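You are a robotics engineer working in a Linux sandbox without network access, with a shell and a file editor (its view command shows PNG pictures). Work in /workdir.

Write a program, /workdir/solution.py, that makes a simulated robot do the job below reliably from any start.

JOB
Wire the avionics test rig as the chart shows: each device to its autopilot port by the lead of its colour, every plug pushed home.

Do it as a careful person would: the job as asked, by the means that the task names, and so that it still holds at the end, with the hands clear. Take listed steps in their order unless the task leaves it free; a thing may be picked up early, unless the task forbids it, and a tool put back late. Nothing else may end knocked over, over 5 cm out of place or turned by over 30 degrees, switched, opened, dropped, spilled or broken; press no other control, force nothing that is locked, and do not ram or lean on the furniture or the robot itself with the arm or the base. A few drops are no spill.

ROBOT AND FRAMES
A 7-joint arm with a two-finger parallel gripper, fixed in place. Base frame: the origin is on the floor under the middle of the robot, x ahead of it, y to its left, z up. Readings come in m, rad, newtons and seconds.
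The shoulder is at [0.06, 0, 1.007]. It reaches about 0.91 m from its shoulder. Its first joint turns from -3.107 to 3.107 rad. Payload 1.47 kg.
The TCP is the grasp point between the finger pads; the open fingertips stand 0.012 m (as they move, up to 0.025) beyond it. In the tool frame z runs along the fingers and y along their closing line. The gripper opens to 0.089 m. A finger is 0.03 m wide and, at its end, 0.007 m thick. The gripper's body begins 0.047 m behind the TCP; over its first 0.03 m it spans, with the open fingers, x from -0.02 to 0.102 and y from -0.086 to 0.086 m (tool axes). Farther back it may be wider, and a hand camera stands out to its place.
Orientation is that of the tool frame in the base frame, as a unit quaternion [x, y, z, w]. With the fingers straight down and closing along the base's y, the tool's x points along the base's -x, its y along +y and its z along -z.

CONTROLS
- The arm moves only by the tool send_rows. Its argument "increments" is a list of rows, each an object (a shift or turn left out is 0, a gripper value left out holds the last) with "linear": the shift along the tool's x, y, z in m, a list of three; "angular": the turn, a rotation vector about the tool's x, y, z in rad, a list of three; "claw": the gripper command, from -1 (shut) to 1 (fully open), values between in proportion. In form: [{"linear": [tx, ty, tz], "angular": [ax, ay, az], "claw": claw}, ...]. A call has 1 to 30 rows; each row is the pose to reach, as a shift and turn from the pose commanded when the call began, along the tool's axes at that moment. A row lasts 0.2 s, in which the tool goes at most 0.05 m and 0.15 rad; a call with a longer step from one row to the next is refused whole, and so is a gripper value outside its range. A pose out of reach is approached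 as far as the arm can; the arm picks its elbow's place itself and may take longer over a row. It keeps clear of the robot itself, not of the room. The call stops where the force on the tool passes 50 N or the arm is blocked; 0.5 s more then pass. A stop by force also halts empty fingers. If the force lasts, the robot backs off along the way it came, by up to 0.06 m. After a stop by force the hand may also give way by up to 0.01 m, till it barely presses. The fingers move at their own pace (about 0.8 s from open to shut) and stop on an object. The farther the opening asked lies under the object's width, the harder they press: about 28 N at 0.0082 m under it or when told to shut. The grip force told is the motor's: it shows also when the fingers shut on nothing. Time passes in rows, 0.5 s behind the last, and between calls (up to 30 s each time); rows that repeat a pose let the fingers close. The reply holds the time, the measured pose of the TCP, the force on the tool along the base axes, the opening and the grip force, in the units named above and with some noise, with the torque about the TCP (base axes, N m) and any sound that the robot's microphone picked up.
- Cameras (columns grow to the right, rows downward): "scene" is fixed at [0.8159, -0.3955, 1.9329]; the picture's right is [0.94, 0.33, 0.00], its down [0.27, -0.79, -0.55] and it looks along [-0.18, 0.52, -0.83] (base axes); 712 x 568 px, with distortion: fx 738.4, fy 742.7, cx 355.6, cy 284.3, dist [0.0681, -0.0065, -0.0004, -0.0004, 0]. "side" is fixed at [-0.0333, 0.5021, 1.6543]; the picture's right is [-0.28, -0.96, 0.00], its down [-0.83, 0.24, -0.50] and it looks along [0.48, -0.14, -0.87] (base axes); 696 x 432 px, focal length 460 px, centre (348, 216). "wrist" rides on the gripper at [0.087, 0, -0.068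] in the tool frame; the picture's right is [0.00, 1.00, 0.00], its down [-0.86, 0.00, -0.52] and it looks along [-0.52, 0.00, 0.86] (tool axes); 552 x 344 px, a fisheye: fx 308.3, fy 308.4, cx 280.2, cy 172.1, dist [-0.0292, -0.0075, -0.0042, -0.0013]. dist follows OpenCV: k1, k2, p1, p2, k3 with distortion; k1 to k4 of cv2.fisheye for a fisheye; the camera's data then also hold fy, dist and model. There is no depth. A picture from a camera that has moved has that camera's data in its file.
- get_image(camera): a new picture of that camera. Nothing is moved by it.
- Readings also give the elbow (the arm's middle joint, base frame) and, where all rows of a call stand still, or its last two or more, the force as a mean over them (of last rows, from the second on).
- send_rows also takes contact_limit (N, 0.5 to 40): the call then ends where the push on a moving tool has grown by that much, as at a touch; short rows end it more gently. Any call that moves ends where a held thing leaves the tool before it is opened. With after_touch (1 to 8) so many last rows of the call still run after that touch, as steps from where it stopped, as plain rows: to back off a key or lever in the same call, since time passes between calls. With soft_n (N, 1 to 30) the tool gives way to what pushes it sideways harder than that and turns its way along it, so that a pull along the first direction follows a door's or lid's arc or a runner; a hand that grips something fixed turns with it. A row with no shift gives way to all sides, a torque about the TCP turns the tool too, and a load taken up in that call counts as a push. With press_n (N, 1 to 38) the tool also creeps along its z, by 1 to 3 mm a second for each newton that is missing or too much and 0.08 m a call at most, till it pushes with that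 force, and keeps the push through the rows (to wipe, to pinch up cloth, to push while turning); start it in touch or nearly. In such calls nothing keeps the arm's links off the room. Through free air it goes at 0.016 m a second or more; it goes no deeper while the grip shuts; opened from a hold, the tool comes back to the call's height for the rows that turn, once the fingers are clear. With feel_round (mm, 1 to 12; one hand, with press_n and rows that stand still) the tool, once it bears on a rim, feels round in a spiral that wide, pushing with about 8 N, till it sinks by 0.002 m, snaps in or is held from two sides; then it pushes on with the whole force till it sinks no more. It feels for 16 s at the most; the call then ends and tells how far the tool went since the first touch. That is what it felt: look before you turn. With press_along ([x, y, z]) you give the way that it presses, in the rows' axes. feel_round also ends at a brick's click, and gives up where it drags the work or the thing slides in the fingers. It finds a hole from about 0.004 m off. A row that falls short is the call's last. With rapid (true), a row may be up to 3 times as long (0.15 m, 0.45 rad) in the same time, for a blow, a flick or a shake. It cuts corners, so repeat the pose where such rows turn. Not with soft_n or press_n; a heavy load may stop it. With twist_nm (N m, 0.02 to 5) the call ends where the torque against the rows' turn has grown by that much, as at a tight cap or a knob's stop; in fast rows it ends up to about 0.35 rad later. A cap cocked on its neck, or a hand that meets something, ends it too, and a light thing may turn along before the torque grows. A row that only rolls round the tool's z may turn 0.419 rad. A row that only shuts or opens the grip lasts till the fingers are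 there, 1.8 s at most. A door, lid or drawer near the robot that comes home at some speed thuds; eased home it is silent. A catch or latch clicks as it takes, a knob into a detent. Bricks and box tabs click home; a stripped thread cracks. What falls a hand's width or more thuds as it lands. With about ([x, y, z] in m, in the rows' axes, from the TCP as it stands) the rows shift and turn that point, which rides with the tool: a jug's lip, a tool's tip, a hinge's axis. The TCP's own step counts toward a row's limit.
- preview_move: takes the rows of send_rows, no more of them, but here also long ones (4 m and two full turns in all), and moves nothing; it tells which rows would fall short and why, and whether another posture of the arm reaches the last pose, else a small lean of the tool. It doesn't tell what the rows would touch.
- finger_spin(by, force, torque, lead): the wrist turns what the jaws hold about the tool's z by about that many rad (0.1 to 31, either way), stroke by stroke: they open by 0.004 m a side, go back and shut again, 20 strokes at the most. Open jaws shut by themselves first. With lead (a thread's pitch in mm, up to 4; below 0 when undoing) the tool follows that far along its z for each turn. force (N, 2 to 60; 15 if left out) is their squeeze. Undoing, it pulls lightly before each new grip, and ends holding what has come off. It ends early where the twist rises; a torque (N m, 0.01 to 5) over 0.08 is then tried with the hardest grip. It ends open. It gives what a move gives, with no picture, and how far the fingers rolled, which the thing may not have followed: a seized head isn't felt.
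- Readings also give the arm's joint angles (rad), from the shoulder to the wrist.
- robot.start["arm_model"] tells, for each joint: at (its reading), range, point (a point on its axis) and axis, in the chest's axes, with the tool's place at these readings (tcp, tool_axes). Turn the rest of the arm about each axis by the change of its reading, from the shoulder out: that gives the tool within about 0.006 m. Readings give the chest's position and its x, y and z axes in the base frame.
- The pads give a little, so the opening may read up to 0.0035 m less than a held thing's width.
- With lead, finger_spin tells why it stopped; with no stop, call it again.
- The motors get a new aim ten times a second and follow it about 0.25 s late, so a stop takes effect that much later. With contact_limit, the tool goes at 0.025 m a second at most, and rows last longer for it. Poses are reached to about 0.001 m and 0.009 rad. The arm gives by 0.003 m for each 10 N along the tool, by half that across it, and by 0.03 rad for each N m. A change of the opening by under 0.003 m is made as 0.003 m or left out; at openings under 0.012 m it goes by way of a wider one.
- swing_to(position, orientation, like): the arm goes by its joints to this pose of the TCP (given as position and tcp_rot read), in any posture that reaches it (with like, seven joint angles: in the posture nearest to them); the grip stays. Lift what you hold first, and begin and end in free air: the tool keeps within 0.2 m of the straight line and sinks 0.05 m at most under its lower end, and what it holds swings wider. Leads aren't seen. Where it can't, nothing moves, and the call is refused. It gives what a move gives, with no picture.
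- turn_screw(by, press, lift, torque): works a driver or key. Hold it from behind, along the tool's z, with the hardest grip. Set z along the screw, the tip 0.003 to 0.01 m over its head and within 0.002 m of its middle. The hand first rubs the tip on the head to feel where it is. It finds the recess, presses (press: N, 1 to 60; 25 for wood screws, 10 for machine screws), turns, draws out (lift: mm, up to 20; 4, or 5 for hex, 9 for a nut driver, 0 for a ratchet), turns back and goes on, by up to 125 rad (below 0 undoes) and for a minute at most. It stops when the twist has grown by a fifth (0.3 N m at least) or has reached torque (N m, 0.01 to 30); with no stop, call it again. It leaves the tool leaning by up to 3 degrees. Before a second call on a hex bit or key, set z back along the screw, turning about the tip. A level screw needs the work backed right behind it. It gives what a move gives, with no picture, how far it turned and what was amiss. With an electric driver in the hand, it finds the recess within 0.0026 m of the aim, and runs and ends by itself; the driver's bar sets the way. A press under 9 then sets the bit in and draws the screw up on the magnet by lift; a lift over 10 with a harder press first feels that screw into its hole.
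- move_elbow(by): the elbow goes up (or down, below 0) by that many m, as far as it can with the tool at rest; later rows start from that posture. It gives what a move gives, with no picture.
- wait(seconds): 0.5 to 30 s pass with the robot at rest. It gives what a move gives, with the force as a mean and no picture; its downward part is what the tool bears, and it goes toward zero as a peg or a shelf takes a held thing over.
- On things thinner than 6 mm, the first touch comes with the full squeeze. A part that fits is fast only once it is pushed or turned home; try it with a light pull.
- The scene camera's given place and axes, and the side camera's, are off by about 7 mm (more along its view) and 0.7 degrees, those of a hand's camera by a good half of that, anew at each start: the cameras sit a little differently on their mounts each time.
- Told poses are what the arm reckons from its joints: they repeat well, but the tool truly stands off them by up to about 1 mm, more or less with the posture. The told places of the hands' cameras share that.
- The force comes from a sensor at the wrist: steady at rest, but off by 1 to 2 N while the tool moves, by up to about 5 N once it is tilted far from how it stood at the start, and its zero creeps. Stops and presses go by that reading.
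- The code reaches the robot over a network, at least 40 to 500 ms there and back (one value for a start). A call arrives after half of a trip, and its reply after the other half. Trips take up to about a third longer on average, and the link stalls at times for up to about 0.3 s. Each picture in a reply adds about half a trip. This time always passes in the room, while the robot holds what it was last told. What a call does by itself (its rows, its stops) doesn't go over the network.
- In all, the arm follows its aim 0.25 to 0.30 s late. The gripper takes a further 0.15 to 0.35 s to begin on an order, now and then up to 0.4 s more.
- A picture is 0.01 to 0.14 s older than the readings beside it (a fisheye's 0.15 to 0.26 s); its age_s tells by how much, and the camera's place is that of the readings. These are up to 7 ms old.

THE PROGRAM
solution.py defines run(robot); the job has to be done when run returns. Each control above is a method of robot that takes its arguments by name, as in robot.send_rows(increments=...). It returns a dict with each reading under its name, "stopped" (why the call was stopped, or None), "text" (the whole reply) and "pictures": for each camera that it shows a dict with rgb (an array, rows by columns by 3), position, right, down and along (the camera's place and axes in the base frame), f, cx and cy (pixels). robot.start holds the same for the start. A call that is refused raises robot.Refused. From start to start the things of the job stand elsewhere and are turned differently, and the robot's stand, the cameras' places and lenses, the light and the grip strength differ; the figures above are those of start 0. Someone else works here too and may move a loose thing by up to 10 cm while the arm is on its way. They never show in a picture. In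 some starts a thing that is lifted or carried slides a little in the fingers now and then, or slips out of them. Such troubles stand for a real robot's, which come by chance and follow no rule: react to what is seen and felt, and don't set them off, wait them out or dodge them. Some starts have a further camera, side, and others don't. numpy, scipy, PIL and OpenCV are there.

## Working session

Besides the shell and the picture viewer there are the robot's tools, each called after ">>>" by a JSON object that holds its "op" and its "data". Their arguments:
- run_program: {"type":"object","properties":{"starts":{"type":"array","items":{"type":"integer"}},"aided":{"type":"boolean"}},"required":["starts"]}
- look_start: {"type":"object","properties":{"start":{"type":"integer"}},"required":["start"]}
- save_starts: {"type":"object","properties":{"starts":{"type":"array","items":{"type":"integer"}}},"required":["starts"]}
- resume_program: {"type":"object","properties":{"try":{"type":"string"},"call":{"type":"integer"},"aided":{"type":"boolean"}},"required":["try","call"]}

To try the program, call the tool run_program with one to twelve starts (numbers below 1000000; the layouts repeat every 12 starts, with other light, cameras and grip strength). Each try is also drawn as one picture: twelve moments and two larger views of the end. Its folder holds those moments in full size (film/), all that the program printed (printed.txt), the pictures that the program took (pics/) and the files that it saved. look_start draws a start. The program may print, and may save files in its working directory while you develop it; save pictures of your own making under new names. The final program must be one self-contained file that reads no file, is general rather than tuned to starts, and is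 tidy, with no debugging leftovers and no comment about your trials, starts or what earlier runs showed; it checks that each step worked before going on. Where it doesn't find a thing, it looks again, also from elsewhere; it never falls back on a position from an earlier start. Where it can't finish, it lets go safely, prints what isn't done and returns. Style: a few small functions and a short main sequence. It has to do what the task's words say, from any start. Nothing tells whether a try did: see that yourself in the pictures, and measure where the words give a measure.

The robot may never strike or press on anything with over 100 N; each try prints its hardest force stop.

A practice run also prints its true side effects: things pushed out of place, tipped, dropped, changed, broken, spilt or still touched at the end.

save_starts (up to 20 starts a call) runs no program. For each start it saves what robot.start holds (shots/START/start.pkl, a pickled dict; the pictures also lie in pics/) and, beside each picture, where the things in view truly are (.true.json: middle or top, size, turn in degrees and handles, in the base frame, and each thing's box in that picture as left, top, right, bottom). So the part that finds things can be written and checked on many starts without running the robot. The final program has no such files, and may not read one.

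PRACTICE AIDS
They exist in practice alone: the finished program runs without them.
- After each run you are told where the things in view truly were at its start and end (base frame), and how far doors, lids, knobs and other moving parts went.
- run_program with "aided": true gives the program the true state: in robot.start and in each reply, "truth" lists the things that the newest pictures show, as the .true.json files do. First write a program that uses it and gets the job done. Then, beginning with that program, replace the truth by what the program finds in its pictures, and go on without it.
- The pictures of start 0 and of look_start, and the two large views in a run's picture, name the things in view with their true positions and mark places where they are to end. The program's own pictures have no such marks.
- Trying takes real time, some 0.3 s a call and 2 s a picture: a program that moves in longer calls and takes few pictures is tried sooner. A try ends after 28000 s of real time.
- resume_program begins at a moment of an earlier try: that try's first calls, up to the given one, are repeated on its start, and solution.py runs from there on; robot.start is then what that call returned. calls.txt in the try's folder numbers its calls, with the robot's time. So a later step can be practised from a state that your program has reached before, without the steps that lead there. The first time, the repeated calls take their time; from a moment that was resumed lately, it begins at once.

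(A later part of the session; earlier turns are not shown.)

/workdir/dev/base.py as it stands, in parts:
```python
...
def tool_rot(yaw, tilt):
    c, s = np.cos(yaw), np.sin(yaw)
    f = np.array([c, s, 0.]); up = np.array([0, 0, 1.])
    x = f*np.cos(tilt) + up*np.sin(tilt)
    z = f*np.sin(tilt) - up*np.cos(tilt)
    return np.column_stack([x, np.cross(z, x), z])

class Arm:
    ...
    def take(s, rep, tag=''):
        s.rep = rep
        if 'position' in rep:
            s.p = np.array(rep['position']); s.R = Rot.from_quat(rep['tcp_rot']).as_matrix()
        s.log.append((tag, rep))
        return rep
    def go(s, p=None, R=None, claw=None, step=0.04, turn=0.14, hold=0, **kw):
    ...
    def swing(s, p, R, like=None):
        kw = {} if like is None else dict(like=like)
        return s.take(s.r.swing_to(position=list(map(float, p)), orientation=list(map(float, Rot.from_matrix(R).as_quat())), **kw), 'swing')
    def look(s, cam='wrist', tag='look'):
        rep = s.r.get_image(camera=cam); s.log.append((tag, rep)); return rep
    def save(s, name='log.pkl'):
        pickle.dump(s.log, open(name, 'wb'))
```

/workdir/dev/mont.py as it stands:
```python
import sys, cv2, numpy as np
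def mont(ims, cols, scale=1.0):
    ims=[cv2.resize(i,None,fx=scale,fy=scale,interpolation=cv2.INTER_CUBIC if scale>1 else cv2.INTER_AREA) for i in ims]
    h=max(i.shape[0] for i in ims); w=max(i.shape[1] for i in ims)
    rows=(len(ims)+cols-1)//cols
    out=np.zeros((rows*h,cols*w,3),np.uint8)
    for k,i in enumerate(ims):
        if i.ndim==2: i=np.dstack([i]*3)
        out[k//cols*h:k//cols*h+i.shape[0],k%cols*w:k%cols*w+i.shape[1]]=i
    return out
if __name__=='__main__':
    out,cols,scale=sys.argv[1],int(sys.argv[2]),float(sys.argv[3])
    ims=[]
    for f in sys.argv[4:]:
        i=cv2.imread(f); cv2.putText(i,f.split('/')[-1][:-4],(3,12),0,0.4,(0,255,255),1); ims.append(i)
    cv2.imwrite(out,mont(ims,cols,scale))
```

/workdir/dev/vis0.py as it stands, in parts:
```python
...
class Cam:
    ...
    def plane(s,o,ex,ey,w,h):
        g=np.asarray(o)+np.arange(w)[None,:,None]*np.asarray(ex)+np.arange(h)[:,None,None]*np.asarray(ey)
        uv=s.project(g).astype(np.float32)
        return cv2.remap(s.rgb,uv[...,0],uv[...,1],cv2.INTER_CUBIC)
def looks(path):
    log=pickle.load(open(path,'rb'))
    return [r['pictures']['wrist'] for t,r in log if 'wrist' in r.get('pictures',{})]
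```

View /workdir/tmp/a.png

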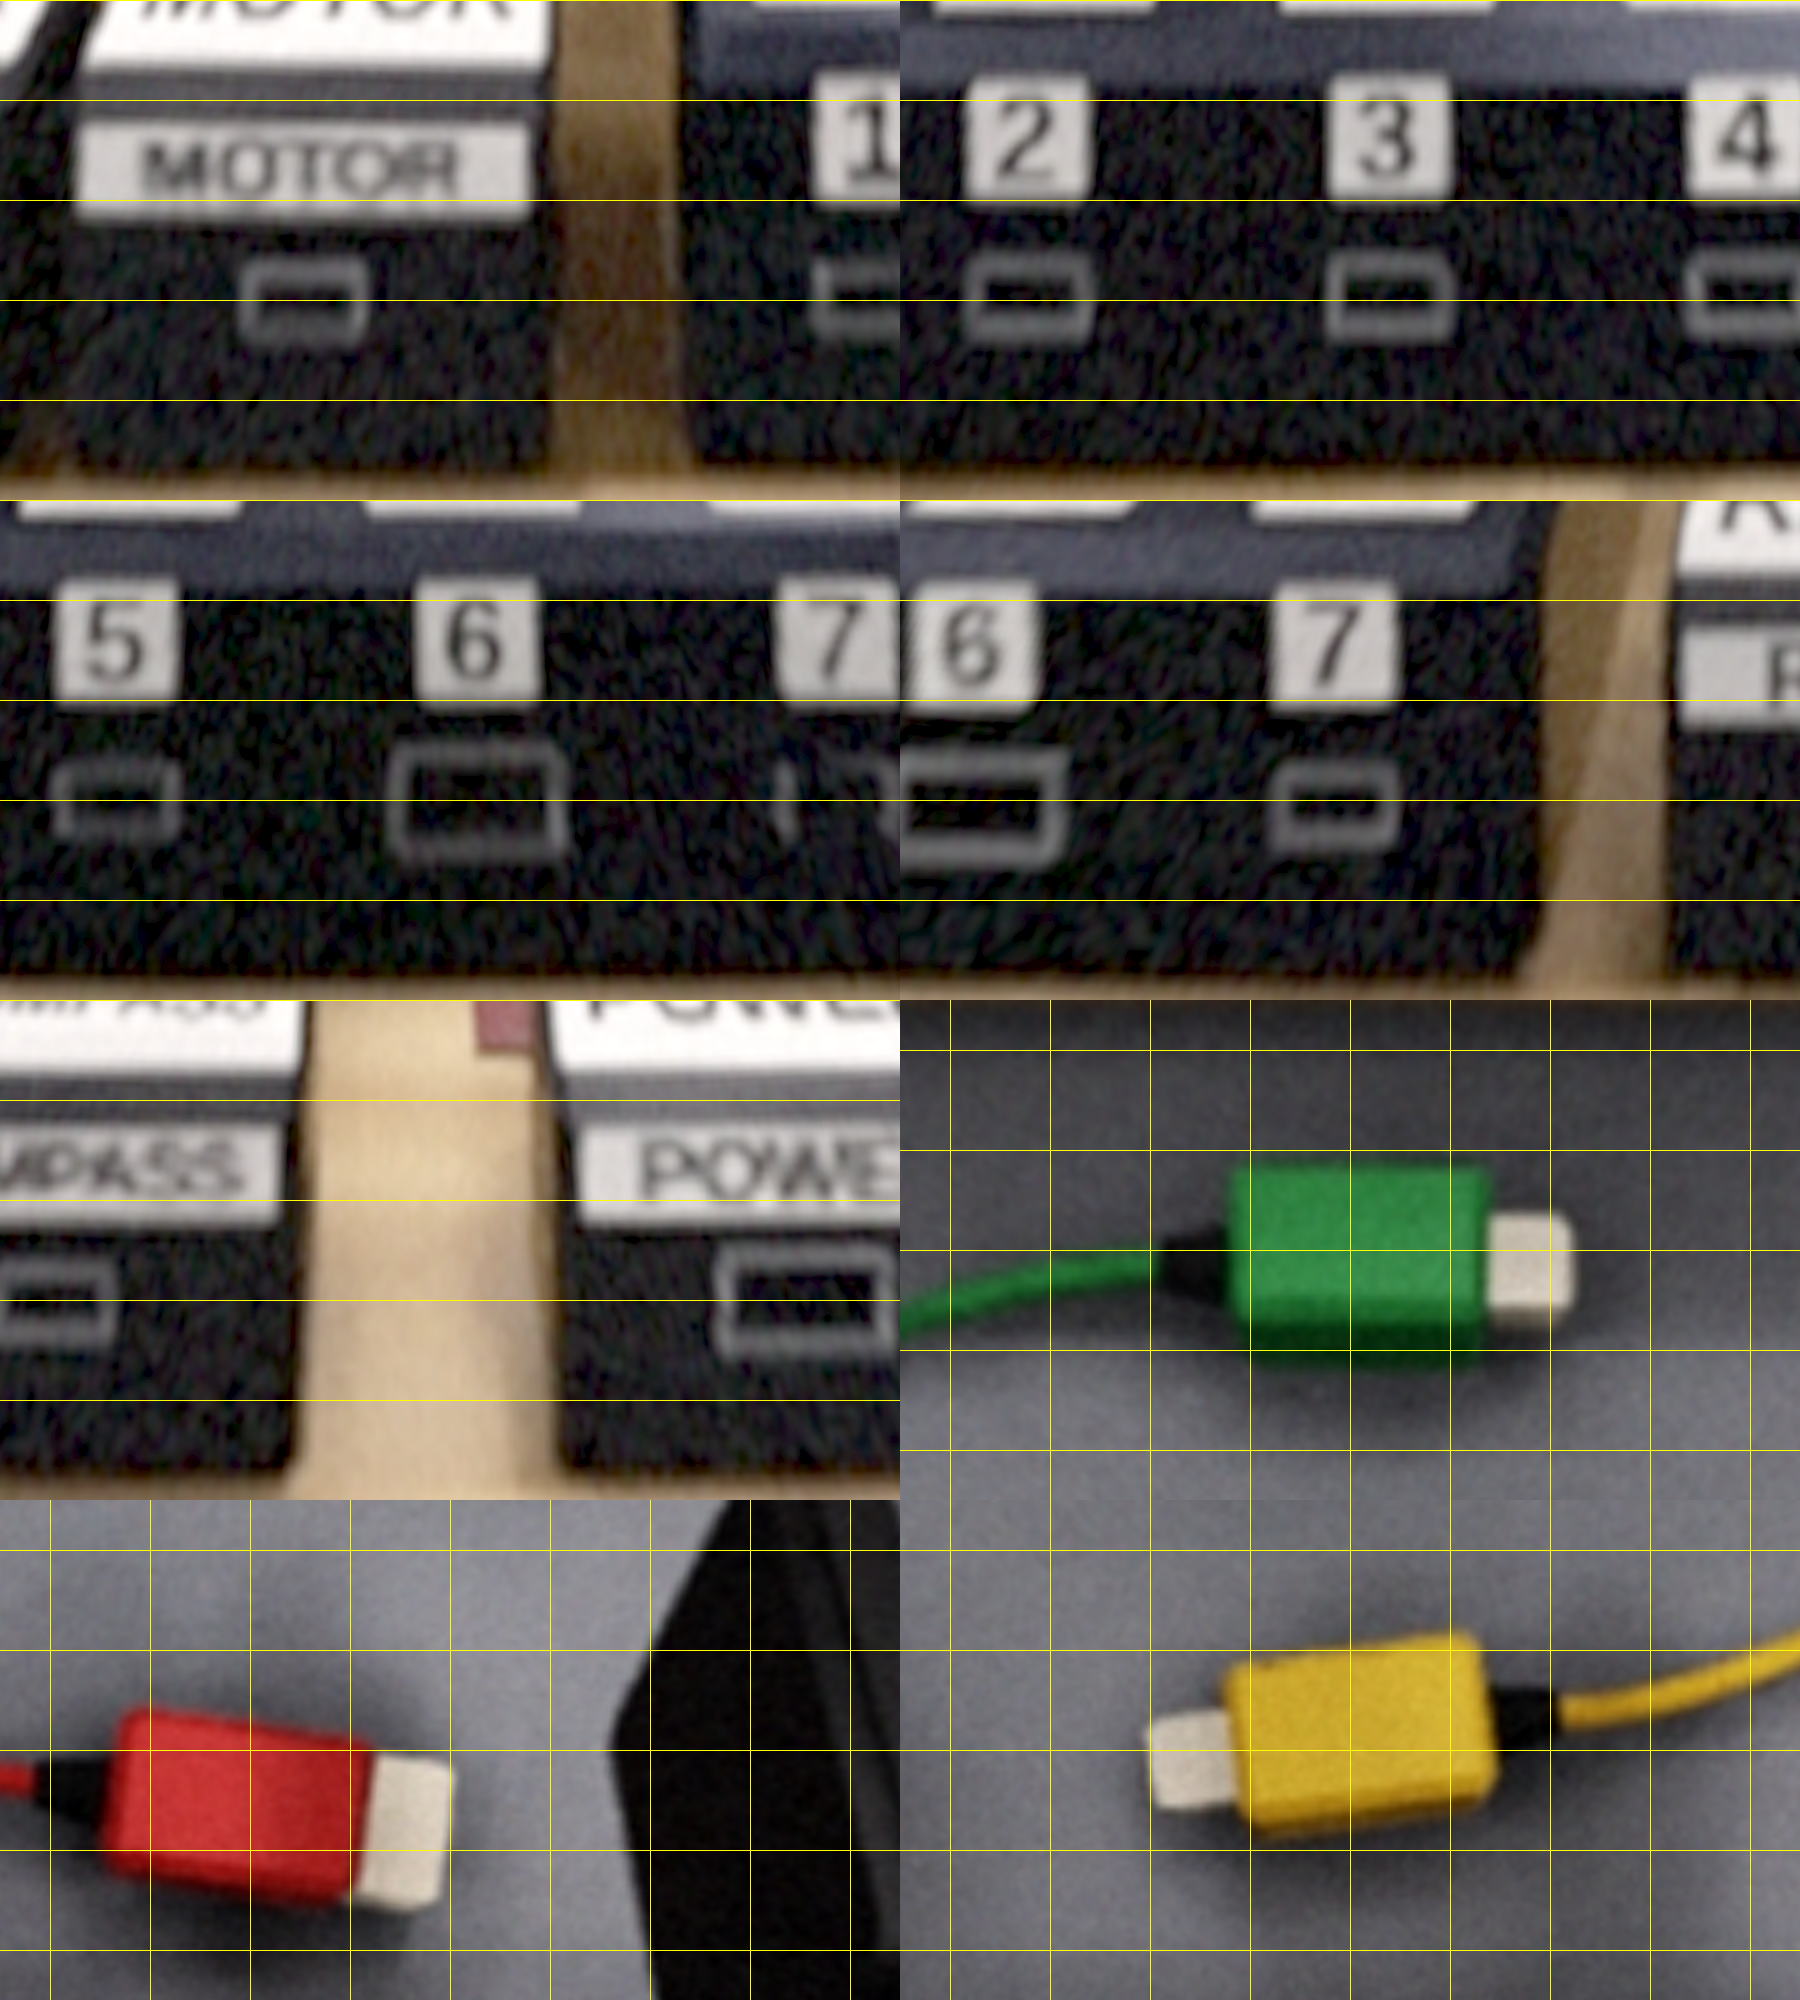

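```bash
cd /workdir; cat >> dev/base.py <<'EOF'

from scipy.optimize import least_squares
def fk(m, q):
    R = np.eye(3); t = np.zeros(3)
    for a, p, d in zip(m['axis'], m['point'], np.asarray(q) - m['at']):
        r = Rot.from_rotvec(np.array(a)/np.linalg.norm(a)*d).as_matrix()
        t = t + R @ (p - r @ p); R = R @ r
    return t + R @ m['tcp'] + [0, 0, 1.007], R @ np.array(m['tool_axes']).T
def ik(m, p, R):
    b = np.arctan2(p[1], p[0]-0.06); yaw = np.arctan2(-R[0,1], R[1,1])
    yaw = np.arctan2(R[1,0], R[0,0])
    q0 = np.array([b, 0.3, 0, 1.8, 0, 1.2, (b-yaw+np.pi) % (2*np.pi)-np.pi])
    def res(q):
        a, B = fk(m, q)
        return np.r_[a-p, 0.3*Rot.from_matrix(B @ R.T).as_rotvec(), 0.01*q[2]]
    rg = np.array(m['range'])
    r = least_squares(res, np.clip(q0, rg[:,0]+.01, rg[:,1]-.01), bounds=(rg[:,0], rg[:,1]))
    return r.x, np.linalg.norm(r.fun[:6])
def brief(r):
    return ' | '.join(l for l in r['text'].split('\n') if not l.startswith(('chest', 'elbow', 'joints allow', 'tcp_rot')))
EOF
cat > dev/e2.py <<'EOF'
def run(robot):
    a = Arm(robot); D = np.radians; m = robot.start['arm_model']
    th = D(15); claw = lambda w: w/0.0889*2-1
    ahead = 0.025*np.sin(th)+0.015*np.cos(th); below = 0.025*np.cos(th)+0.015*np.sin(th)
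    def job(c, yaw, ysock, first):
        f = np.array([np.cos(yaw), np.sin(yaw), 0]); R = tool_rot(yaw, th)
        front = np.array([*c, 0.73]) + f*0.012
        p = front - f*(ahead+0.004) + [0, 0, below]
        if first:
            q, e = ik(m, p+[0,0,0.1], R); print(q, e)
            print('swing', brief(a.swing(p+[0,0,0.1], R, like=list(q))))
        else:
            a.go(p+[0,0,0.1], R)
        a.go(p+[0,0,0.008], R, claw=claw(0.03)); a.look()
        print('touch', p, brief(a.go(p-[0,0,0.004], R, contact_limit=3)))
        zt = a.p[2]
        print('up', brief(a.go(a.p+[0,0,0.001], R)))
        print('shut', brief(a.go(claw=-1, hold=2)))
        zg = a.p[2]; a.look()
        print('lift', brief(a.go(a.p+[0,0,0.07], R, hold=2)))
        a.look()
        R = tool_rot(0, th)
        g = np.array([0.559-0.009-0.004-ahead, ysock, zg+0.03-0.0065])
        print('over', brief(a.go(g+[-0.03,0,0.04], R, step=0.03)))
        a.go(g+[-0.02,0,0], R); print('pre', g, brief(a.go(g+[-0.02,0,0], R, hold=2))); a.look(); a.look('scene')
        a.go(g+[-0.004,0,0], R)
        print('touch', brief(a.go(g+[0.012,0,0], R, step=0.002, contact_limit=3)))
        along = list(R.T @ [1,0,0])
        r = a.take(robot.send_rows(increments=[{}]*5, press_n=30, press_along=along, feel_round=4)); print('feel', brief(r)); print(r.keys())
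        a.look()
        print('wait', brief(a.take(robot.wait(seconds=0.5))))
        print('open', brief(a.go(claw=claw(0.024), hold=2)))
        a.go(a.p+[-0.003,0,0.06], R); a.look(); a.look('scene')
    job((0.532,-0.457), D(-82), 0.0008, True)
    t = [t for t in a.log[-1][1]['truth'] if t['name']=='yellow plug']; print(t)
    t = min(t, key=lambda t:t['centre'][2])
    job(t['centre'][:2], D(t['yaw']+90), 0.2396, False)
    a.save()
EOF
cat dev/base.py dev/e2.py > solution.py
```

```text
(no output)
```

>>> {"op": "run_program", "data": {"starts": [3], "aided": true}}

```text
start 3: the program ran to its end; ended at 69 s after 46 calls; force stops 0; side effects: none; picture: runs/004_start3/film.png
truly, at the start (base frame, m): orange lead middle [0.413, -0.257, 0.732]; orange plug middle [0.414, -0.078, 0.736], turned 0.0 degrees; orange plug middle [0.412, -0.436, 0.736], turned 180.0 degrees; yellow lead middle [0.507, -0.279, 0.732]; yellow plug middle [0.481, -0.102, 0.736], turned 8.0 degrees; yellow plug middle [0.532, -0.457, 0.736], turned -172.0 degrees; purple lead middle [0.362, -0.265, 0.732]; purple plug middle [0.357, -0.085, 0.736], turned 2.0 degrees; purple plug middle [0.367, -0.444, 0.736], turned -178.0 degrees; white lead middle [0.414, 0.195, 0.732]; white plug middle [0.422, 0.374, 0.736], turned -3.0 degrees; white plug middle [0.406, 0.016, 0.736], turned 177.0 degrees; blue lead middle [0.352, 0.163, 0.732]; blue plug middle [0.358, 0.342, 0.736], turned -2.0 degrees; blue plug middle [0.346, -0.017, 0.736], turned 178.0 degrees; green lead middle [0.532, 0.086, 0.732]
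truly, at the end (base frame, m): orange lead middle [0.413, -0.257, 0.732]; orange plug middle [0.414, -0.078, 0.736], turned 0.0 degrees; orange plug middle [0.412, -0.436, 0.736], turned 180.0 degrees; yellow lead middle [0.471, 0.111, 0.745]; yellow plug middle [0.542, 0.24, 0.76], turned -88.0 degrees; yellow plug middle [0.547, 0.001, 0.76], turned -91.0 degrees; purple lead middle [0.362, -0.265, 0.732]; purple plug middle [0.357, -0.085, 0.736], turned 2.0 degrees; purple plug middle [0.367, -0.444, 0.736], turned -178.0 degrees; white lead middle [0.414, 0.195, 0.732]; white plug middle [0.422, 0.374, 0.736], turned -3.0 degrees; white plug middle [0.406, 0.016, 0.736], turned 177.0 degrees; blue lead middle [0.352, 0.163, 0.732]; blue plug middle [0.358, 0.342, 0.736], turned -2.0 degrees; blue plug middle [0.346, -0.017, 0.736], turned 178.0 degrees; green lead middle [0.541, 0.086, 0.732]
0.349, 0.426, 2.286, 0.045, 0.724, -2.44]
lift time_s: 47.6 | position: [0.4606, -0.1018, 0.8301] | wrist_force: [-0.1, 0.4, -0.3] | mean force: [-0.57, 0.75, -0.05] | torque: [-0.04, 0.01, 0.02] | gripper_width: 0.0159 | finger_force: 28.4 | joint angles: [-0.782, 0.182, 0.461, 2.25, 0.124, 0.929, -2.484]
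over time_s: 52.1 | position: [0.4948, 0.2394, 0.8219] | wrist_force: [-0.6, -0.7, -0.6] | torque: [0.07, -0.09, 0.0] | gripper_width: 0.0159 | finger_force: 28.1 | joint angles: [0.103, 0.223, 0.412, 2.318, -0.525, 0.436, 0.949]
pre [0.52504064 0.2396     0.7835    ] time_s: 54.8 | position: [0.5049, 0.2394, 0.7845] | wrist_force: [-0.6, 0.3, -0.6] | mean force: [-0.42, 0.25, -0.43] | torque: [-0.07, -0.09, -0.04] | gripper_width: 0.0159 | finger_force: 27.8 | joint angles: [0.154, 0.346, 0.333, 2.276, -0.658, 0.374, 1.056]
touch time_s: 58.6 | position: [0.5282, 0.2403, 0.7836] | wrist_force: [0.1, 0.4, 1.6] | torque: [-0.01, -0.09, 0.0] | gripper_width: 0.0159 | finger_force: 28.1 | joint angles: [0.108, 0.403, 0.365, 2.197, -0.679, 0.4, 1.031] | stopped in row 5: the force on the tool changed by as much as was asked; the commanded pose now lies on the row's line, as far along as the tool got
feel time_s: 63.3 | position: [0.5391, 0.2412, 0.7891] | wrist_force: [-1.6, 0.1, 1.4] | mean force: [-13.94, -0.4, 4.17] | torque: [0.12, -0.22, -0.05] | gripper_width: 0.0159 | finger_force: 28.0 | joint angles: [0.017, 0.483, 0.48, 2.032, -0.449, 0.641, 0.798] | the tool went since the first touch: [0.0097, 0.0007, 0.0053] | stopped in row 5: it sank and bears again, or is held from two sides; the commanded pose is now the measured one
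dict_keys(['stopped', 'text', 'time_s', 'position', 'tcp_rot', 'wrist_force', 'mean force', 'torque', 'gripper_width', 'finger_force', 'joint angles', 'elbow', "joints allow a turn about the tool's z of", 'the tool went since the first touch', 'chest position', 'chest axes', 'stopped in row 5', 'truth', 'pictures'])
wait time_s: 65.3 | position: [0.5391, 0.2412, 0.7891] | wrist_force: [-3.1, 0.2, 1.0] | mean force: [-3.18, 0.66, 0.87] | torque: [0.2, -0.16, -0.02] | gripper_width: 0.0159 | finger_force: 27.5 | joint angles: [0.017, 0.485, 0.48, 2.03, -0.447, 0.644, 0.796]
open time_s: 67.1 | position: [0.5401, 0.2407, 0.789] | wrist_force: [-0.4, 0.0, -0.3] | mean force: [-1.31, 0.14, 0.07] | torque: [-0.01, -0.06, 0.0] | gripper_width: 0.0241 | finger_force: 0.0 | joint angles: [0.016, 0.487, 0.48, 2.028, -0.447, 0.644, 0.794]
```

```bash
cd /workdir; cut -c1-600 runs/004_start3/printed.txt | head -17; P=runs/004_start3/pics; python3 dev/mont.py tmp/a.png 3 1.2 $(ls $P/*wrist.png | tail -n +2); python3 dev/mont.py tmp/b.png 2 1.3 $(ls $P/*scene.png | tail -n +2)
```

```text
[-7.13293782e-01  5.71894328e-01 -3.29285257e-12  1.63446412e+00
 -2.51748262e-01  7.52026995e-01  8.86431627e-01] 1.6455781339251477e-14
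swing time_s: 4.6 | position: [0.5305, -0.4449, 0.8577] | wrist_force: [-0.7, 0.6, -0.1] | torque: [-0.1, -0.13, 0.03] | gripper_width: 0.0887 | finger_force: 0.0 | joint angles: [-0.691, 0.572, -0.028, 1.635, -0.23, 0.745, 0.869]
touch [ 0.53019641 -0.44416676  0.75803043] time_s: 8.6 | position: [0.5303, -0.4445, 0.7595] | wrist_force: [-0.6, 0.5, 0.5] | torque: [-0.07, -0.09, 0.02] | gripper_width: 0.0299 | finger_force: 0.2 | joint angles: [-0.67, 0.745, -0.063, 1.66, -0.243, 0.552, 0.916] | stopped in row 1: the force on the tool changed by as much as was asked; the commanded pose now lies on the row's line, as far along as the tool got
up time_s: 9.7 | position: [0.5302, -0.444, 0.7611] | wrist_force: [-0.5, 0.1, 0.2] | torque: [-0.02, -0.08, 0.03] | gripper_width: 0.0299 | finger_force: 0.0 | joint angles: [-0.667, 0.74, -0.066, 1.663, -0.248, 0.55, 0.916]
shut time_s: 11.8 | position: [0.5302, -0.4441, 0.7609] | wrist_force: [-0.6, 0.2, 0.1] | mean force: [-0.51, 0.34, 0.39] | torque: [-0.04, -0.11, 0.03] | gripper_width: 0.0159 | finger_force: 27.6 | joint angles: [-0.667, 0.742, -0.066, 1.663, -0.246, 0.55, 0.916]
lift time_s: 13.8 | position: [0.5303, -0.4442, 0.8303] | wrist_force: [-0.3, 0.1, -0.1] | mean force: [-0.31, 0.39, 0.22] | torque: [-0.01, -0.07, 0.01] | gripper_width: 0.0159 | finger_force: 27.4 | joint angles: [-0.663, 0.618, -0.061, 1.646, -0.222, 0.696, 0.876]
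over time_s: 18.2 | position: [0.4955, 0.0018, 0.8237] | wrist_force: [-0.4, 0.3, -0.6] | torque: [-0.05, -0.05, -0.03] | gripper_width: 0.0159 | finger_force: 28.0 | joint angles: [-0.417, 0.023, 0.417, 2.592, -0.026, 0.267, 0.028]
pre [0.52504064 0.0008     0.7844    ] time_s: 20.9 | position: [0.5051, 0.0006, 0.7848] | wrist_force: [-0.4, 0.1, -0.3] | mean force: [-0.55, 0.09, -0.35] | torque: [-0.02, -0.04, -0.02] | gripper_width: 0.0159 | finger_force: 28.0 | joint angles: [-0.417, 0.185, 0.365, 2.555, -0.337, 0.162, 0.257]
touch time_s: 25.2 | position: [0.5286, 0.0006, 0.7839] | wrist_force: [0.5, 0.4, -0.9] | torque: [0.01, -0.02, -0.01] | gripper_width: 0.0159 | finger_force: 27.4 | joint angles: [-0.398, 0.246, 0.351, 2.468, -0.344, 0.195, 0.265] | stopped in row 7: the force on the tool changed by as much as was asked; the commanded pose now lies on the row's line, as far along as the tool got
feel time_s: 29.1 | position: [0.5371, 0.0009, 0.7853] | wrist_force: [-0.3, 0.6, -1.3] | mean force: [-12.03, 0.12, 2.88] | torque: [-0.03, -0.13, -0.01] | gripper_width: 0.0159 | finger_force: 27.9 | joint angles: [-0.41, 0.278, 0.382, 2.381, -0.286, 0.328, 0.215] | the tool went since the first touch: [0.0077, -0.0001, 0.0011] | heard: snap | stopped in row 5: it sank and bears again, or is held from two sides; the commanded pose is now the measured one
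dict_keys(['stopped', 'text', 'time_s', 'position', 'tcp_rot', 'wrist_force', 'mean force', 'torque', 'gripper_width', 'finger_force', 'joint angles', 'elbow', "joints allow a turn about the tool's z of", 'the tool went since the first touch', 'chest position', 'chest axes', 'heard', 'stopped in row 5', 'truth', 'pictures'])
wait time_s: 30.8 | position: [0.5371, 0.0009, 0.7853] | wrist_force: [-0.5, 0.5, -0.9] | mean force: [-0.61, 0.49, -0.74] | torque: [-0.04, -0.08, -0.01] | gripper_width: 0.0159 | finger_force: 27.5 | joint angles: [-0.41, 0.278, 0.382, 2.381, -0.288, 0.33, 0.215]
open time_s: 32.7 | position: [0.5377, 0.0008, 0.7844] | wrist_force: [-0.9, 0.1, -0.7] | mean force: [-0.85, 0.15, -0.42] | torque: [-0.03, -0.13, -0.02] | gripper_width: 0.0241 | finger_force: 0.0 | joint angles: [-0.408, 0.281, 0.38, 2.377, -0.29, 0.328, 0.216]
[{'name': 'yellow plug', 'centre': [0.454, -0.09, 0.736], 'size': [0.016, 0.013, 0.042], 'yaw': 29.0, 'tilt': 90, 'foot_top_z': [0.73, 0.743]}, {'name': 'yellow plug', 'centre': [0.547, 0.001, 0.761], 'size': [0.016, 0.013, 0.042], 'yaw': -90.0, 'tilt': 87, 'foot_top_z': [0.753, 0.768]}]
touch [ 0.46028282 -0.10133451  0.75803043] time_s: 42.3 | position: [0.4605, -0.1021, 0.759] | wrist_force: [-0.6, -0.2, 0.3] | torque: [0.04, -0.04, 0.0] | gripper_width: 0.0299 | finger_force: 0.0 | joint angles: [-0.747, 0.358, 0.424, 2.276, 0.037, 0.737, -2.44] | stopped in row 1: the force on the tool changed by as much as was asked; the commanded pose now lies on the row's line, as far along as the tool got
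up time_s: 43.4 | position: [0.4604, -0.1018, 0.76] | wrist_force: [-0.5, -0.1, -0.5] | torque: [0.05, -0.06, -0.01] | gripper_width: 0.0299 | finger_force: 0.0 | joint angles: [-0.75, 0.349, 0.426, 2.286, 0.045, 0.724, -2.44]
```

View /workdir/tmp/a.png

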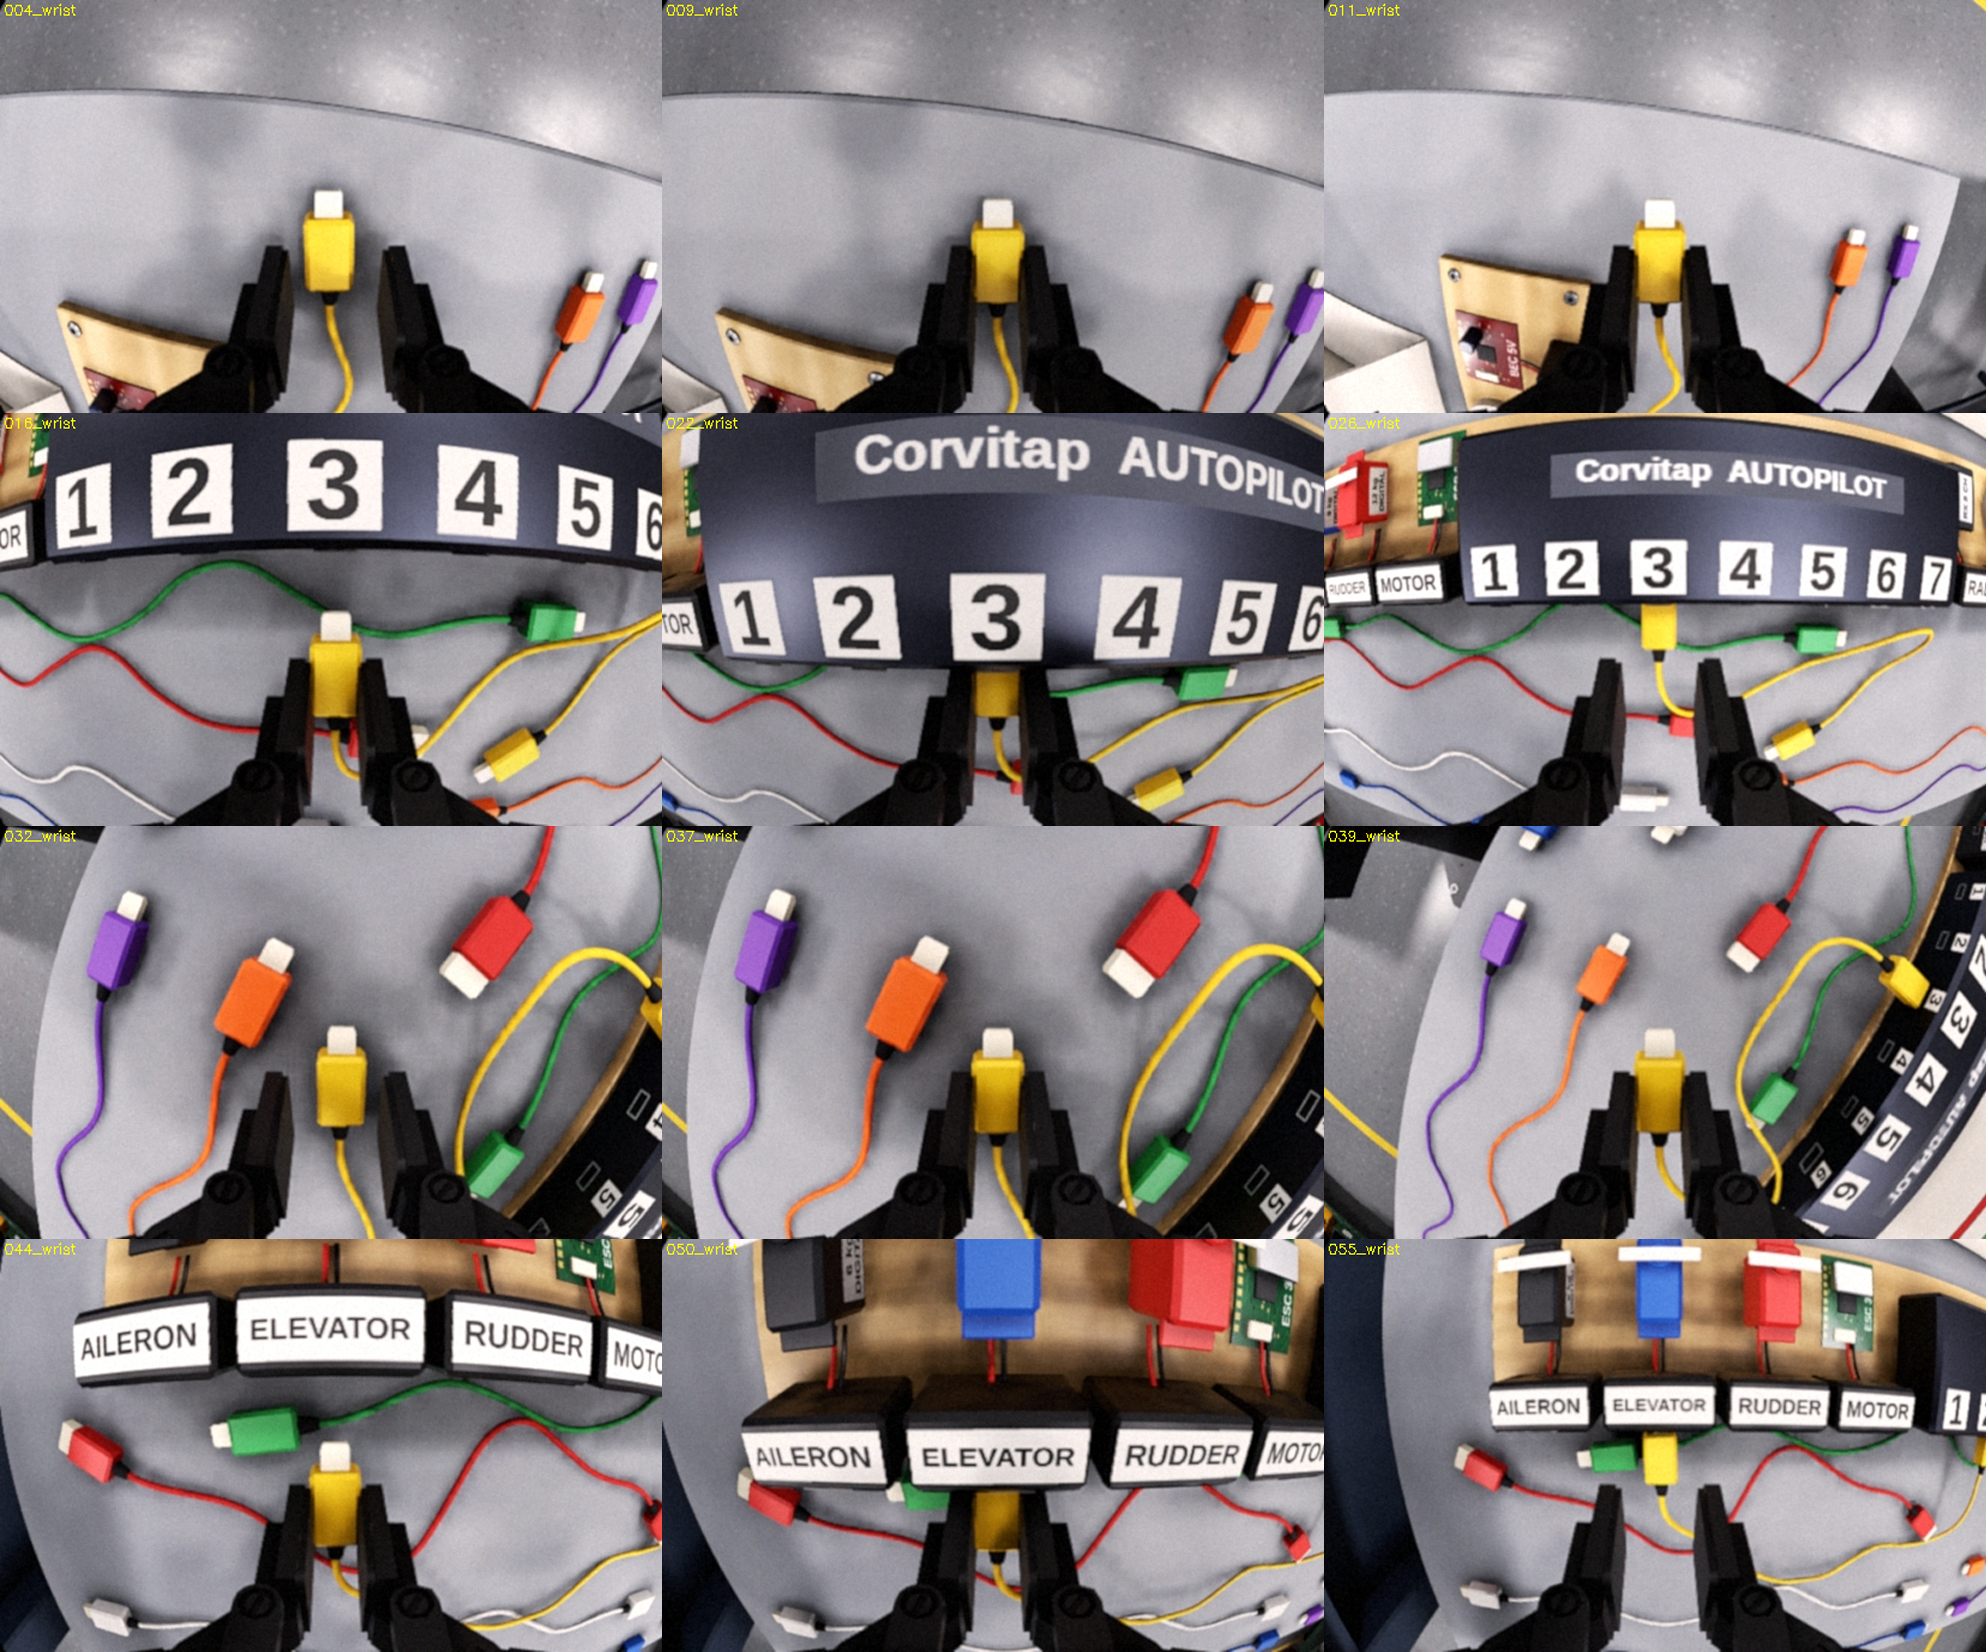

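View /workdir/tmp/b.png

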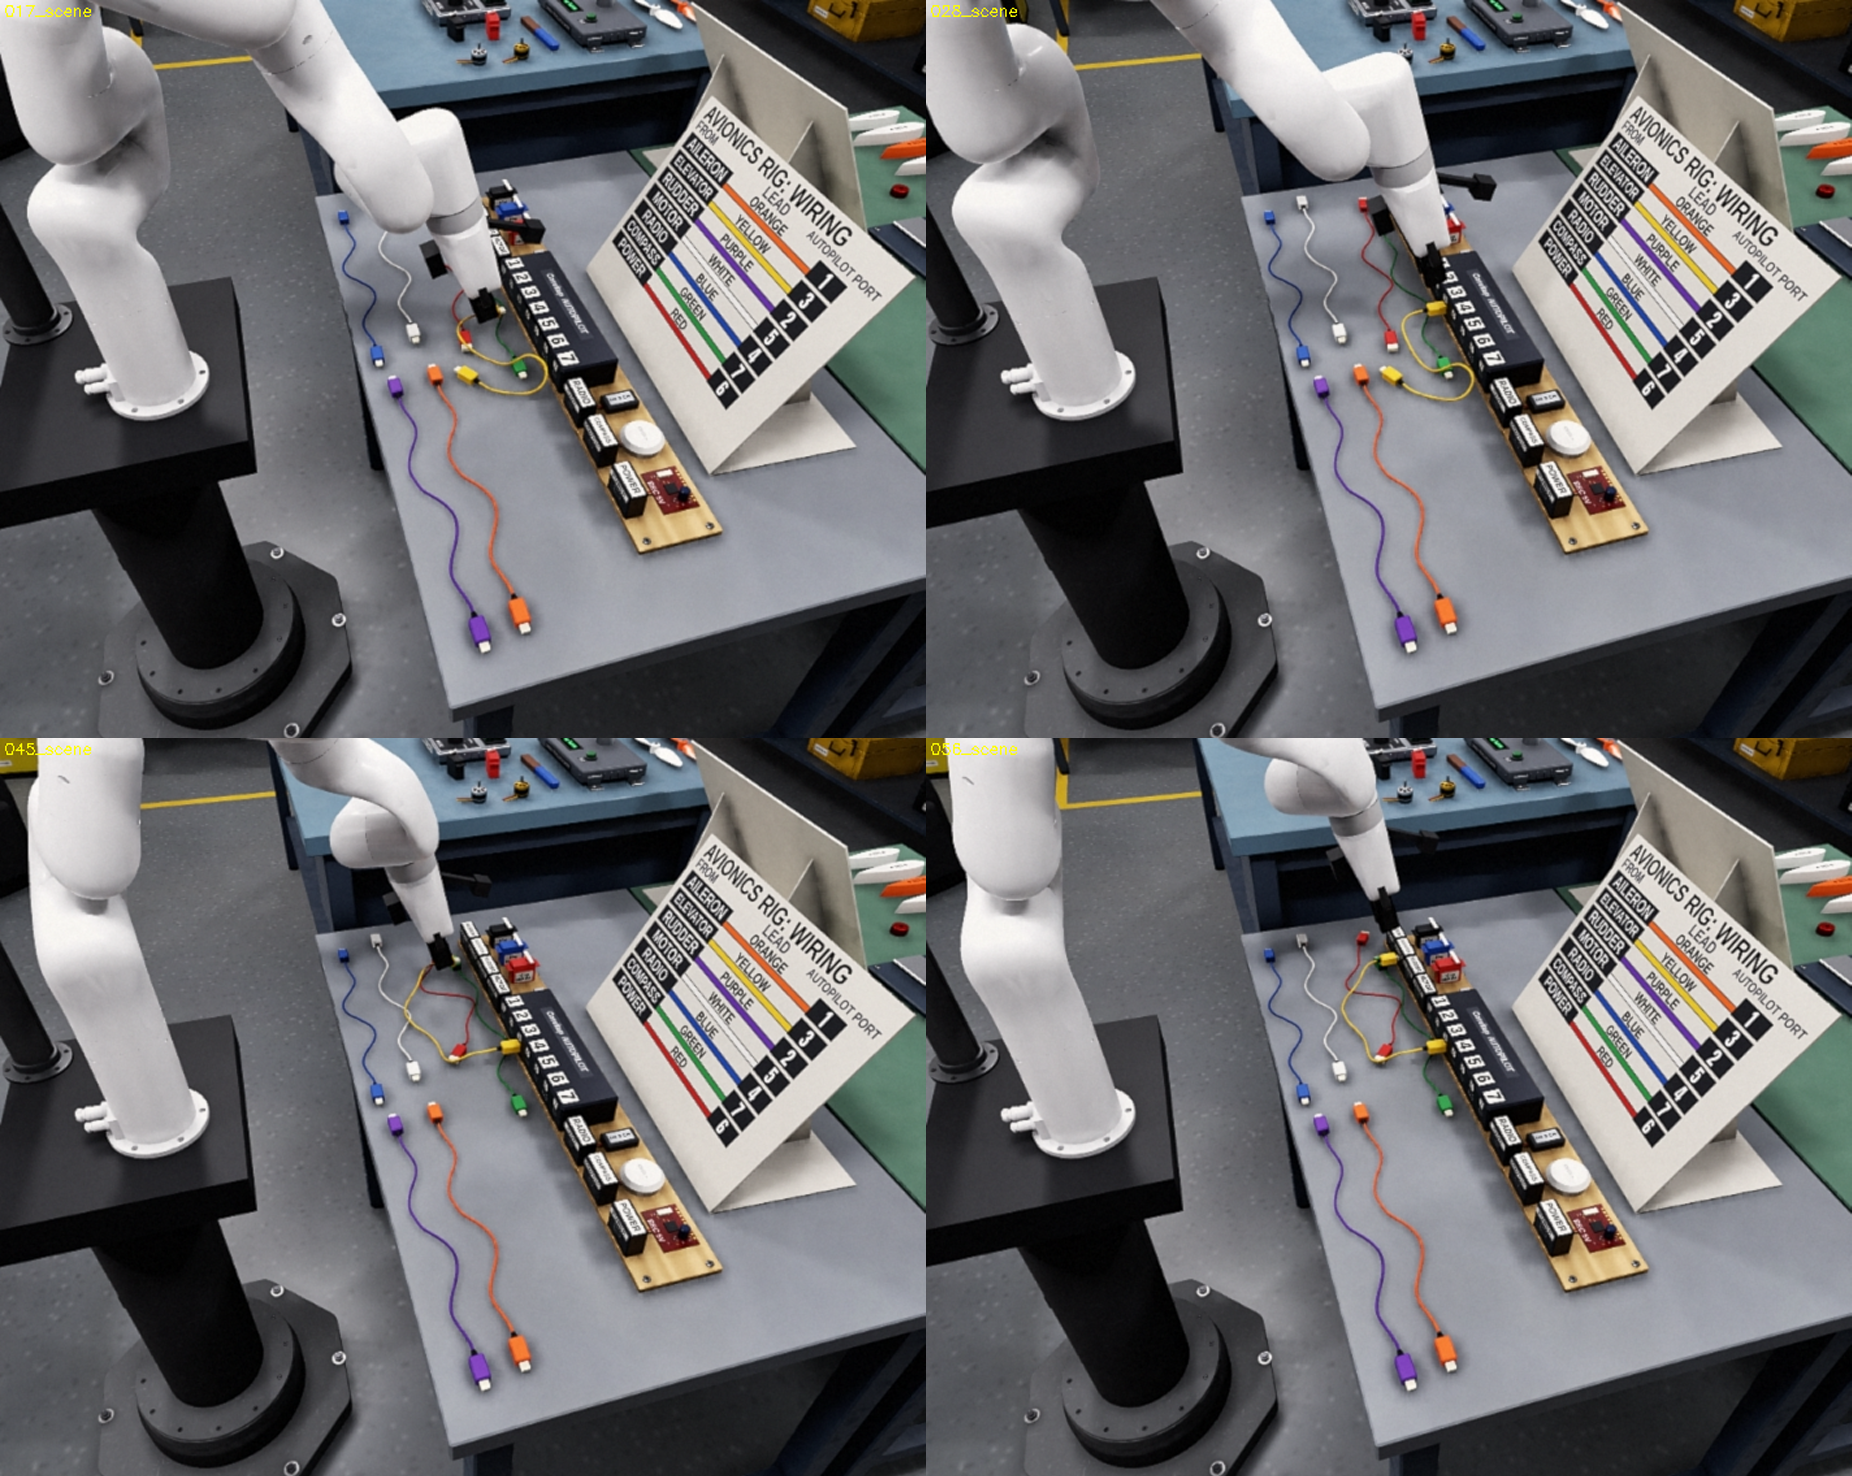

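```bash
cd /workdir; cat > dev/t4.py <<'EOF'
import sys; sys.path.insert(0,'dev')
from vis0 import *
from mont import mont
np.set_printoptions(precision=4,suppress=True,linewidth=150)
L=looks('runs/004_start3/log.pkl')[1:]
fix,P=pickle.load(open('tmp/s3.pkl','rb'))
ims=[]
for j in (1,2,3,4,7,8,9,10):
    ims.append(cv2.resize(L[j]['rgb'][150:290,230:330,::-1],None,fx=4.5,fy=4.5,interpolation=cv2.INTER_CUBIC))
for j,y in ((3,0.0008),(4,0.0008),(5,0.0008),(11,0.24)):
    c=Cam(L[j],fix)
    im=c.plane([0.57,y+0.0225,0.7665],[0,-0.0001,0],[-0.0001,0,0],450,630)[:,:,::-1].copy()
    for z in range(0,630,100): cv2.line(im,(0,z),(900,z),(0,255,255),1)
    ims.append(im)
cv2.imwrite('tmp/a.png',mont(ims,4))
log=pickle.load(open('runs/004_start3/log.pkl','rb'))
for t,r in log:
    if 'tcp_rot' in r: print(t,r['position'],np.degrees(Rot.from_quat(r['tcp_rot']).as_euler('ZYX')).round(2))
    else: print('   ',[(x['centre'],x['yaw'],x['tilt']) for x in r['truth'] if x['name']=='yellow plug'])
EOF
python3 dev/t4.py
```

```text
start [0.4509, 0.108, 1.0191] [179.89   0.11 179.77]
swing [0.5305, -0.4449, 0.8577] [ -81.84  -15.09 -179.85]
go [0.5293, -0.4432, 0.7663] [-82.12 -14.71 179.72]
    [([0.481, -0.102, 0.736], 8.0, 90), ([0.532, -0.457, 0.736], -172.0, 90)]
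go [0.5303, -0.4445, 0.7595] [ -82.26  -14.92 -179.79]
go [0.5302, -0.444, 0.7611] [-81.9  -15.23 179.98]
go [0.5302, -0.4441, 0.7609] [ -81.91  -15.15 -179.93]
    [([0.481, -0.102, 0.736], 8.0, 90), ([0.531, -0.457, 0.737], -172.0, 90)]
go [0.5303, -0.4442, 0.8303] [-81.76 -14.97 179.57]
    [([0.482, -0.105, 0.736], 7.0, 90), ([0.531, -0.457, 0.806], -172.0, 90)]
go [0.4955, 0.0018, 0.8237] [  -0.25  -15.06 -179.85]
go [0.506, 0.0006, 0.785] [   0.22  -15.17 -179.91]
go [0.5051, 0.0006, 0.7848] [  0.16 -14.95 179.63]
    [([0.456, -0.09, 0.736], 34.0, 90), ([0.517, 0.001, 0.761], -90.0, 90)]
    [([0.456, -0.09, 0.736], 34.0, 90), ([0.517, 0.001, 0.761], -90.0, 90)]
go [0.521, 0.0008, 0.7832] [  -0.25  -15.06 -179.85]
go [0.5286, 0.0006, 0.7839] [  -0.37  -14.82 -179.84]
 [0.5371, 0.0009, 0.7853] [  -0.13  -10.67 -179.87]
    [([0.454, -0.09, 0.736], 29.0, 90), ([0.547, 0.001, 0.761], -90.0, 87)]
 [0.5371, 0.0009, 0.7853] [  -0.13  -10.67 -179.87]
go [0.5377, 0.0008, 0.7844] [  -0.13  -10.55 -179.87]
go [0.5339, 0.0009, 0.8451] [ -0.1  -15.17 179.9 ]
    [([0.454, -0.09, 0.736], 29.0, 90), ([0.547, 0.001, 0.761], -90.0, 87)]
    [([0.454, -0.09, 0.736], 29.0, 90), ([0.547, 0.001, 0.761], -90.0, 87)]
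go [0.4608, -0.1018, 0.8576] [119.32 -15.18 179.56]
go [0.4594, -0.1013, 0.7662] [ 118.95  -15.12 -179.62]
    [([0.454, -0.09, 0.736], 29.0, 90), ([0.547, 0.001, 0.761], -90.0, 87)]
go [0.4605, -0.1021, 0.759] [ 119.12  -15.02 -179.7 ]
go [0.4604, -0.1018, 0.76] [118.66 -14.64 179.86]
go [0.4605, -0.1018, 0.76] [118.66 -14.64 179.86]
    [([0.453, -0.091, 0.737], 29.0, 90), ([0.547, 0.001, 0.761], -90.0, 87)]
go [0.4606, -0.1018, 0.8301] [119.12 -15.26 179.9 ]
    [([0.453, -0.09, 0.807], 29.0, 91), ([0.547, 0.001, 0.761], -90.0, 87)]
go [0.4948, 0.2394, 0.8219] [  0.25 -15.06 179.85]
go [0.5049, 0.2396, 0.7831] [  -0.24  -15.06 -179.97]
go [0.5049, 0.2394, 0.7845] [  -0.24  -15.06 -179.97]
    [([0.516, 0.239, 0.761], -90.0, 90), ([0.547, 0.001, 0.761], -90.0, 88)]
    [([0.516, 0.239, 0.761], -90.0, 90), ([0.547, 0.001, 0.761], -90.0, 88)]
go [0.5214, 0.2399, 0.7831] [  0.35 -14.93 179.95]
go [0.5282, 0.2403, 0.7836] [  0.35 -15.06 179.95]
 [0.5391, 0.2412, 0.7891] [ -0.1   -5.16 179.66]
    [([0.543, 0.24, 0.763], -90.0, 79), ([0.547, 0.001, 0.761], -91.0, 88)]
 [0.5391, 0.2412, 0.7891] [ -0.09  -5.04 179.55]
go [0.5401, 0.2407, 0.789] [ -0.09  -5.04 179.55]
go [0.5363, 0.2409, 0.8482] [ -0.1  -14.82 179.9 ]
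    [([0.542, 0.24, 0.76], -88.0, 89), ([0.547, 0.001, 0.76], -91.0, 88)]
    [([0.542, 0.24, 0.76], -88.0, 89), ([0.547, 0.001, 0.76], -91.0, 88)]
```

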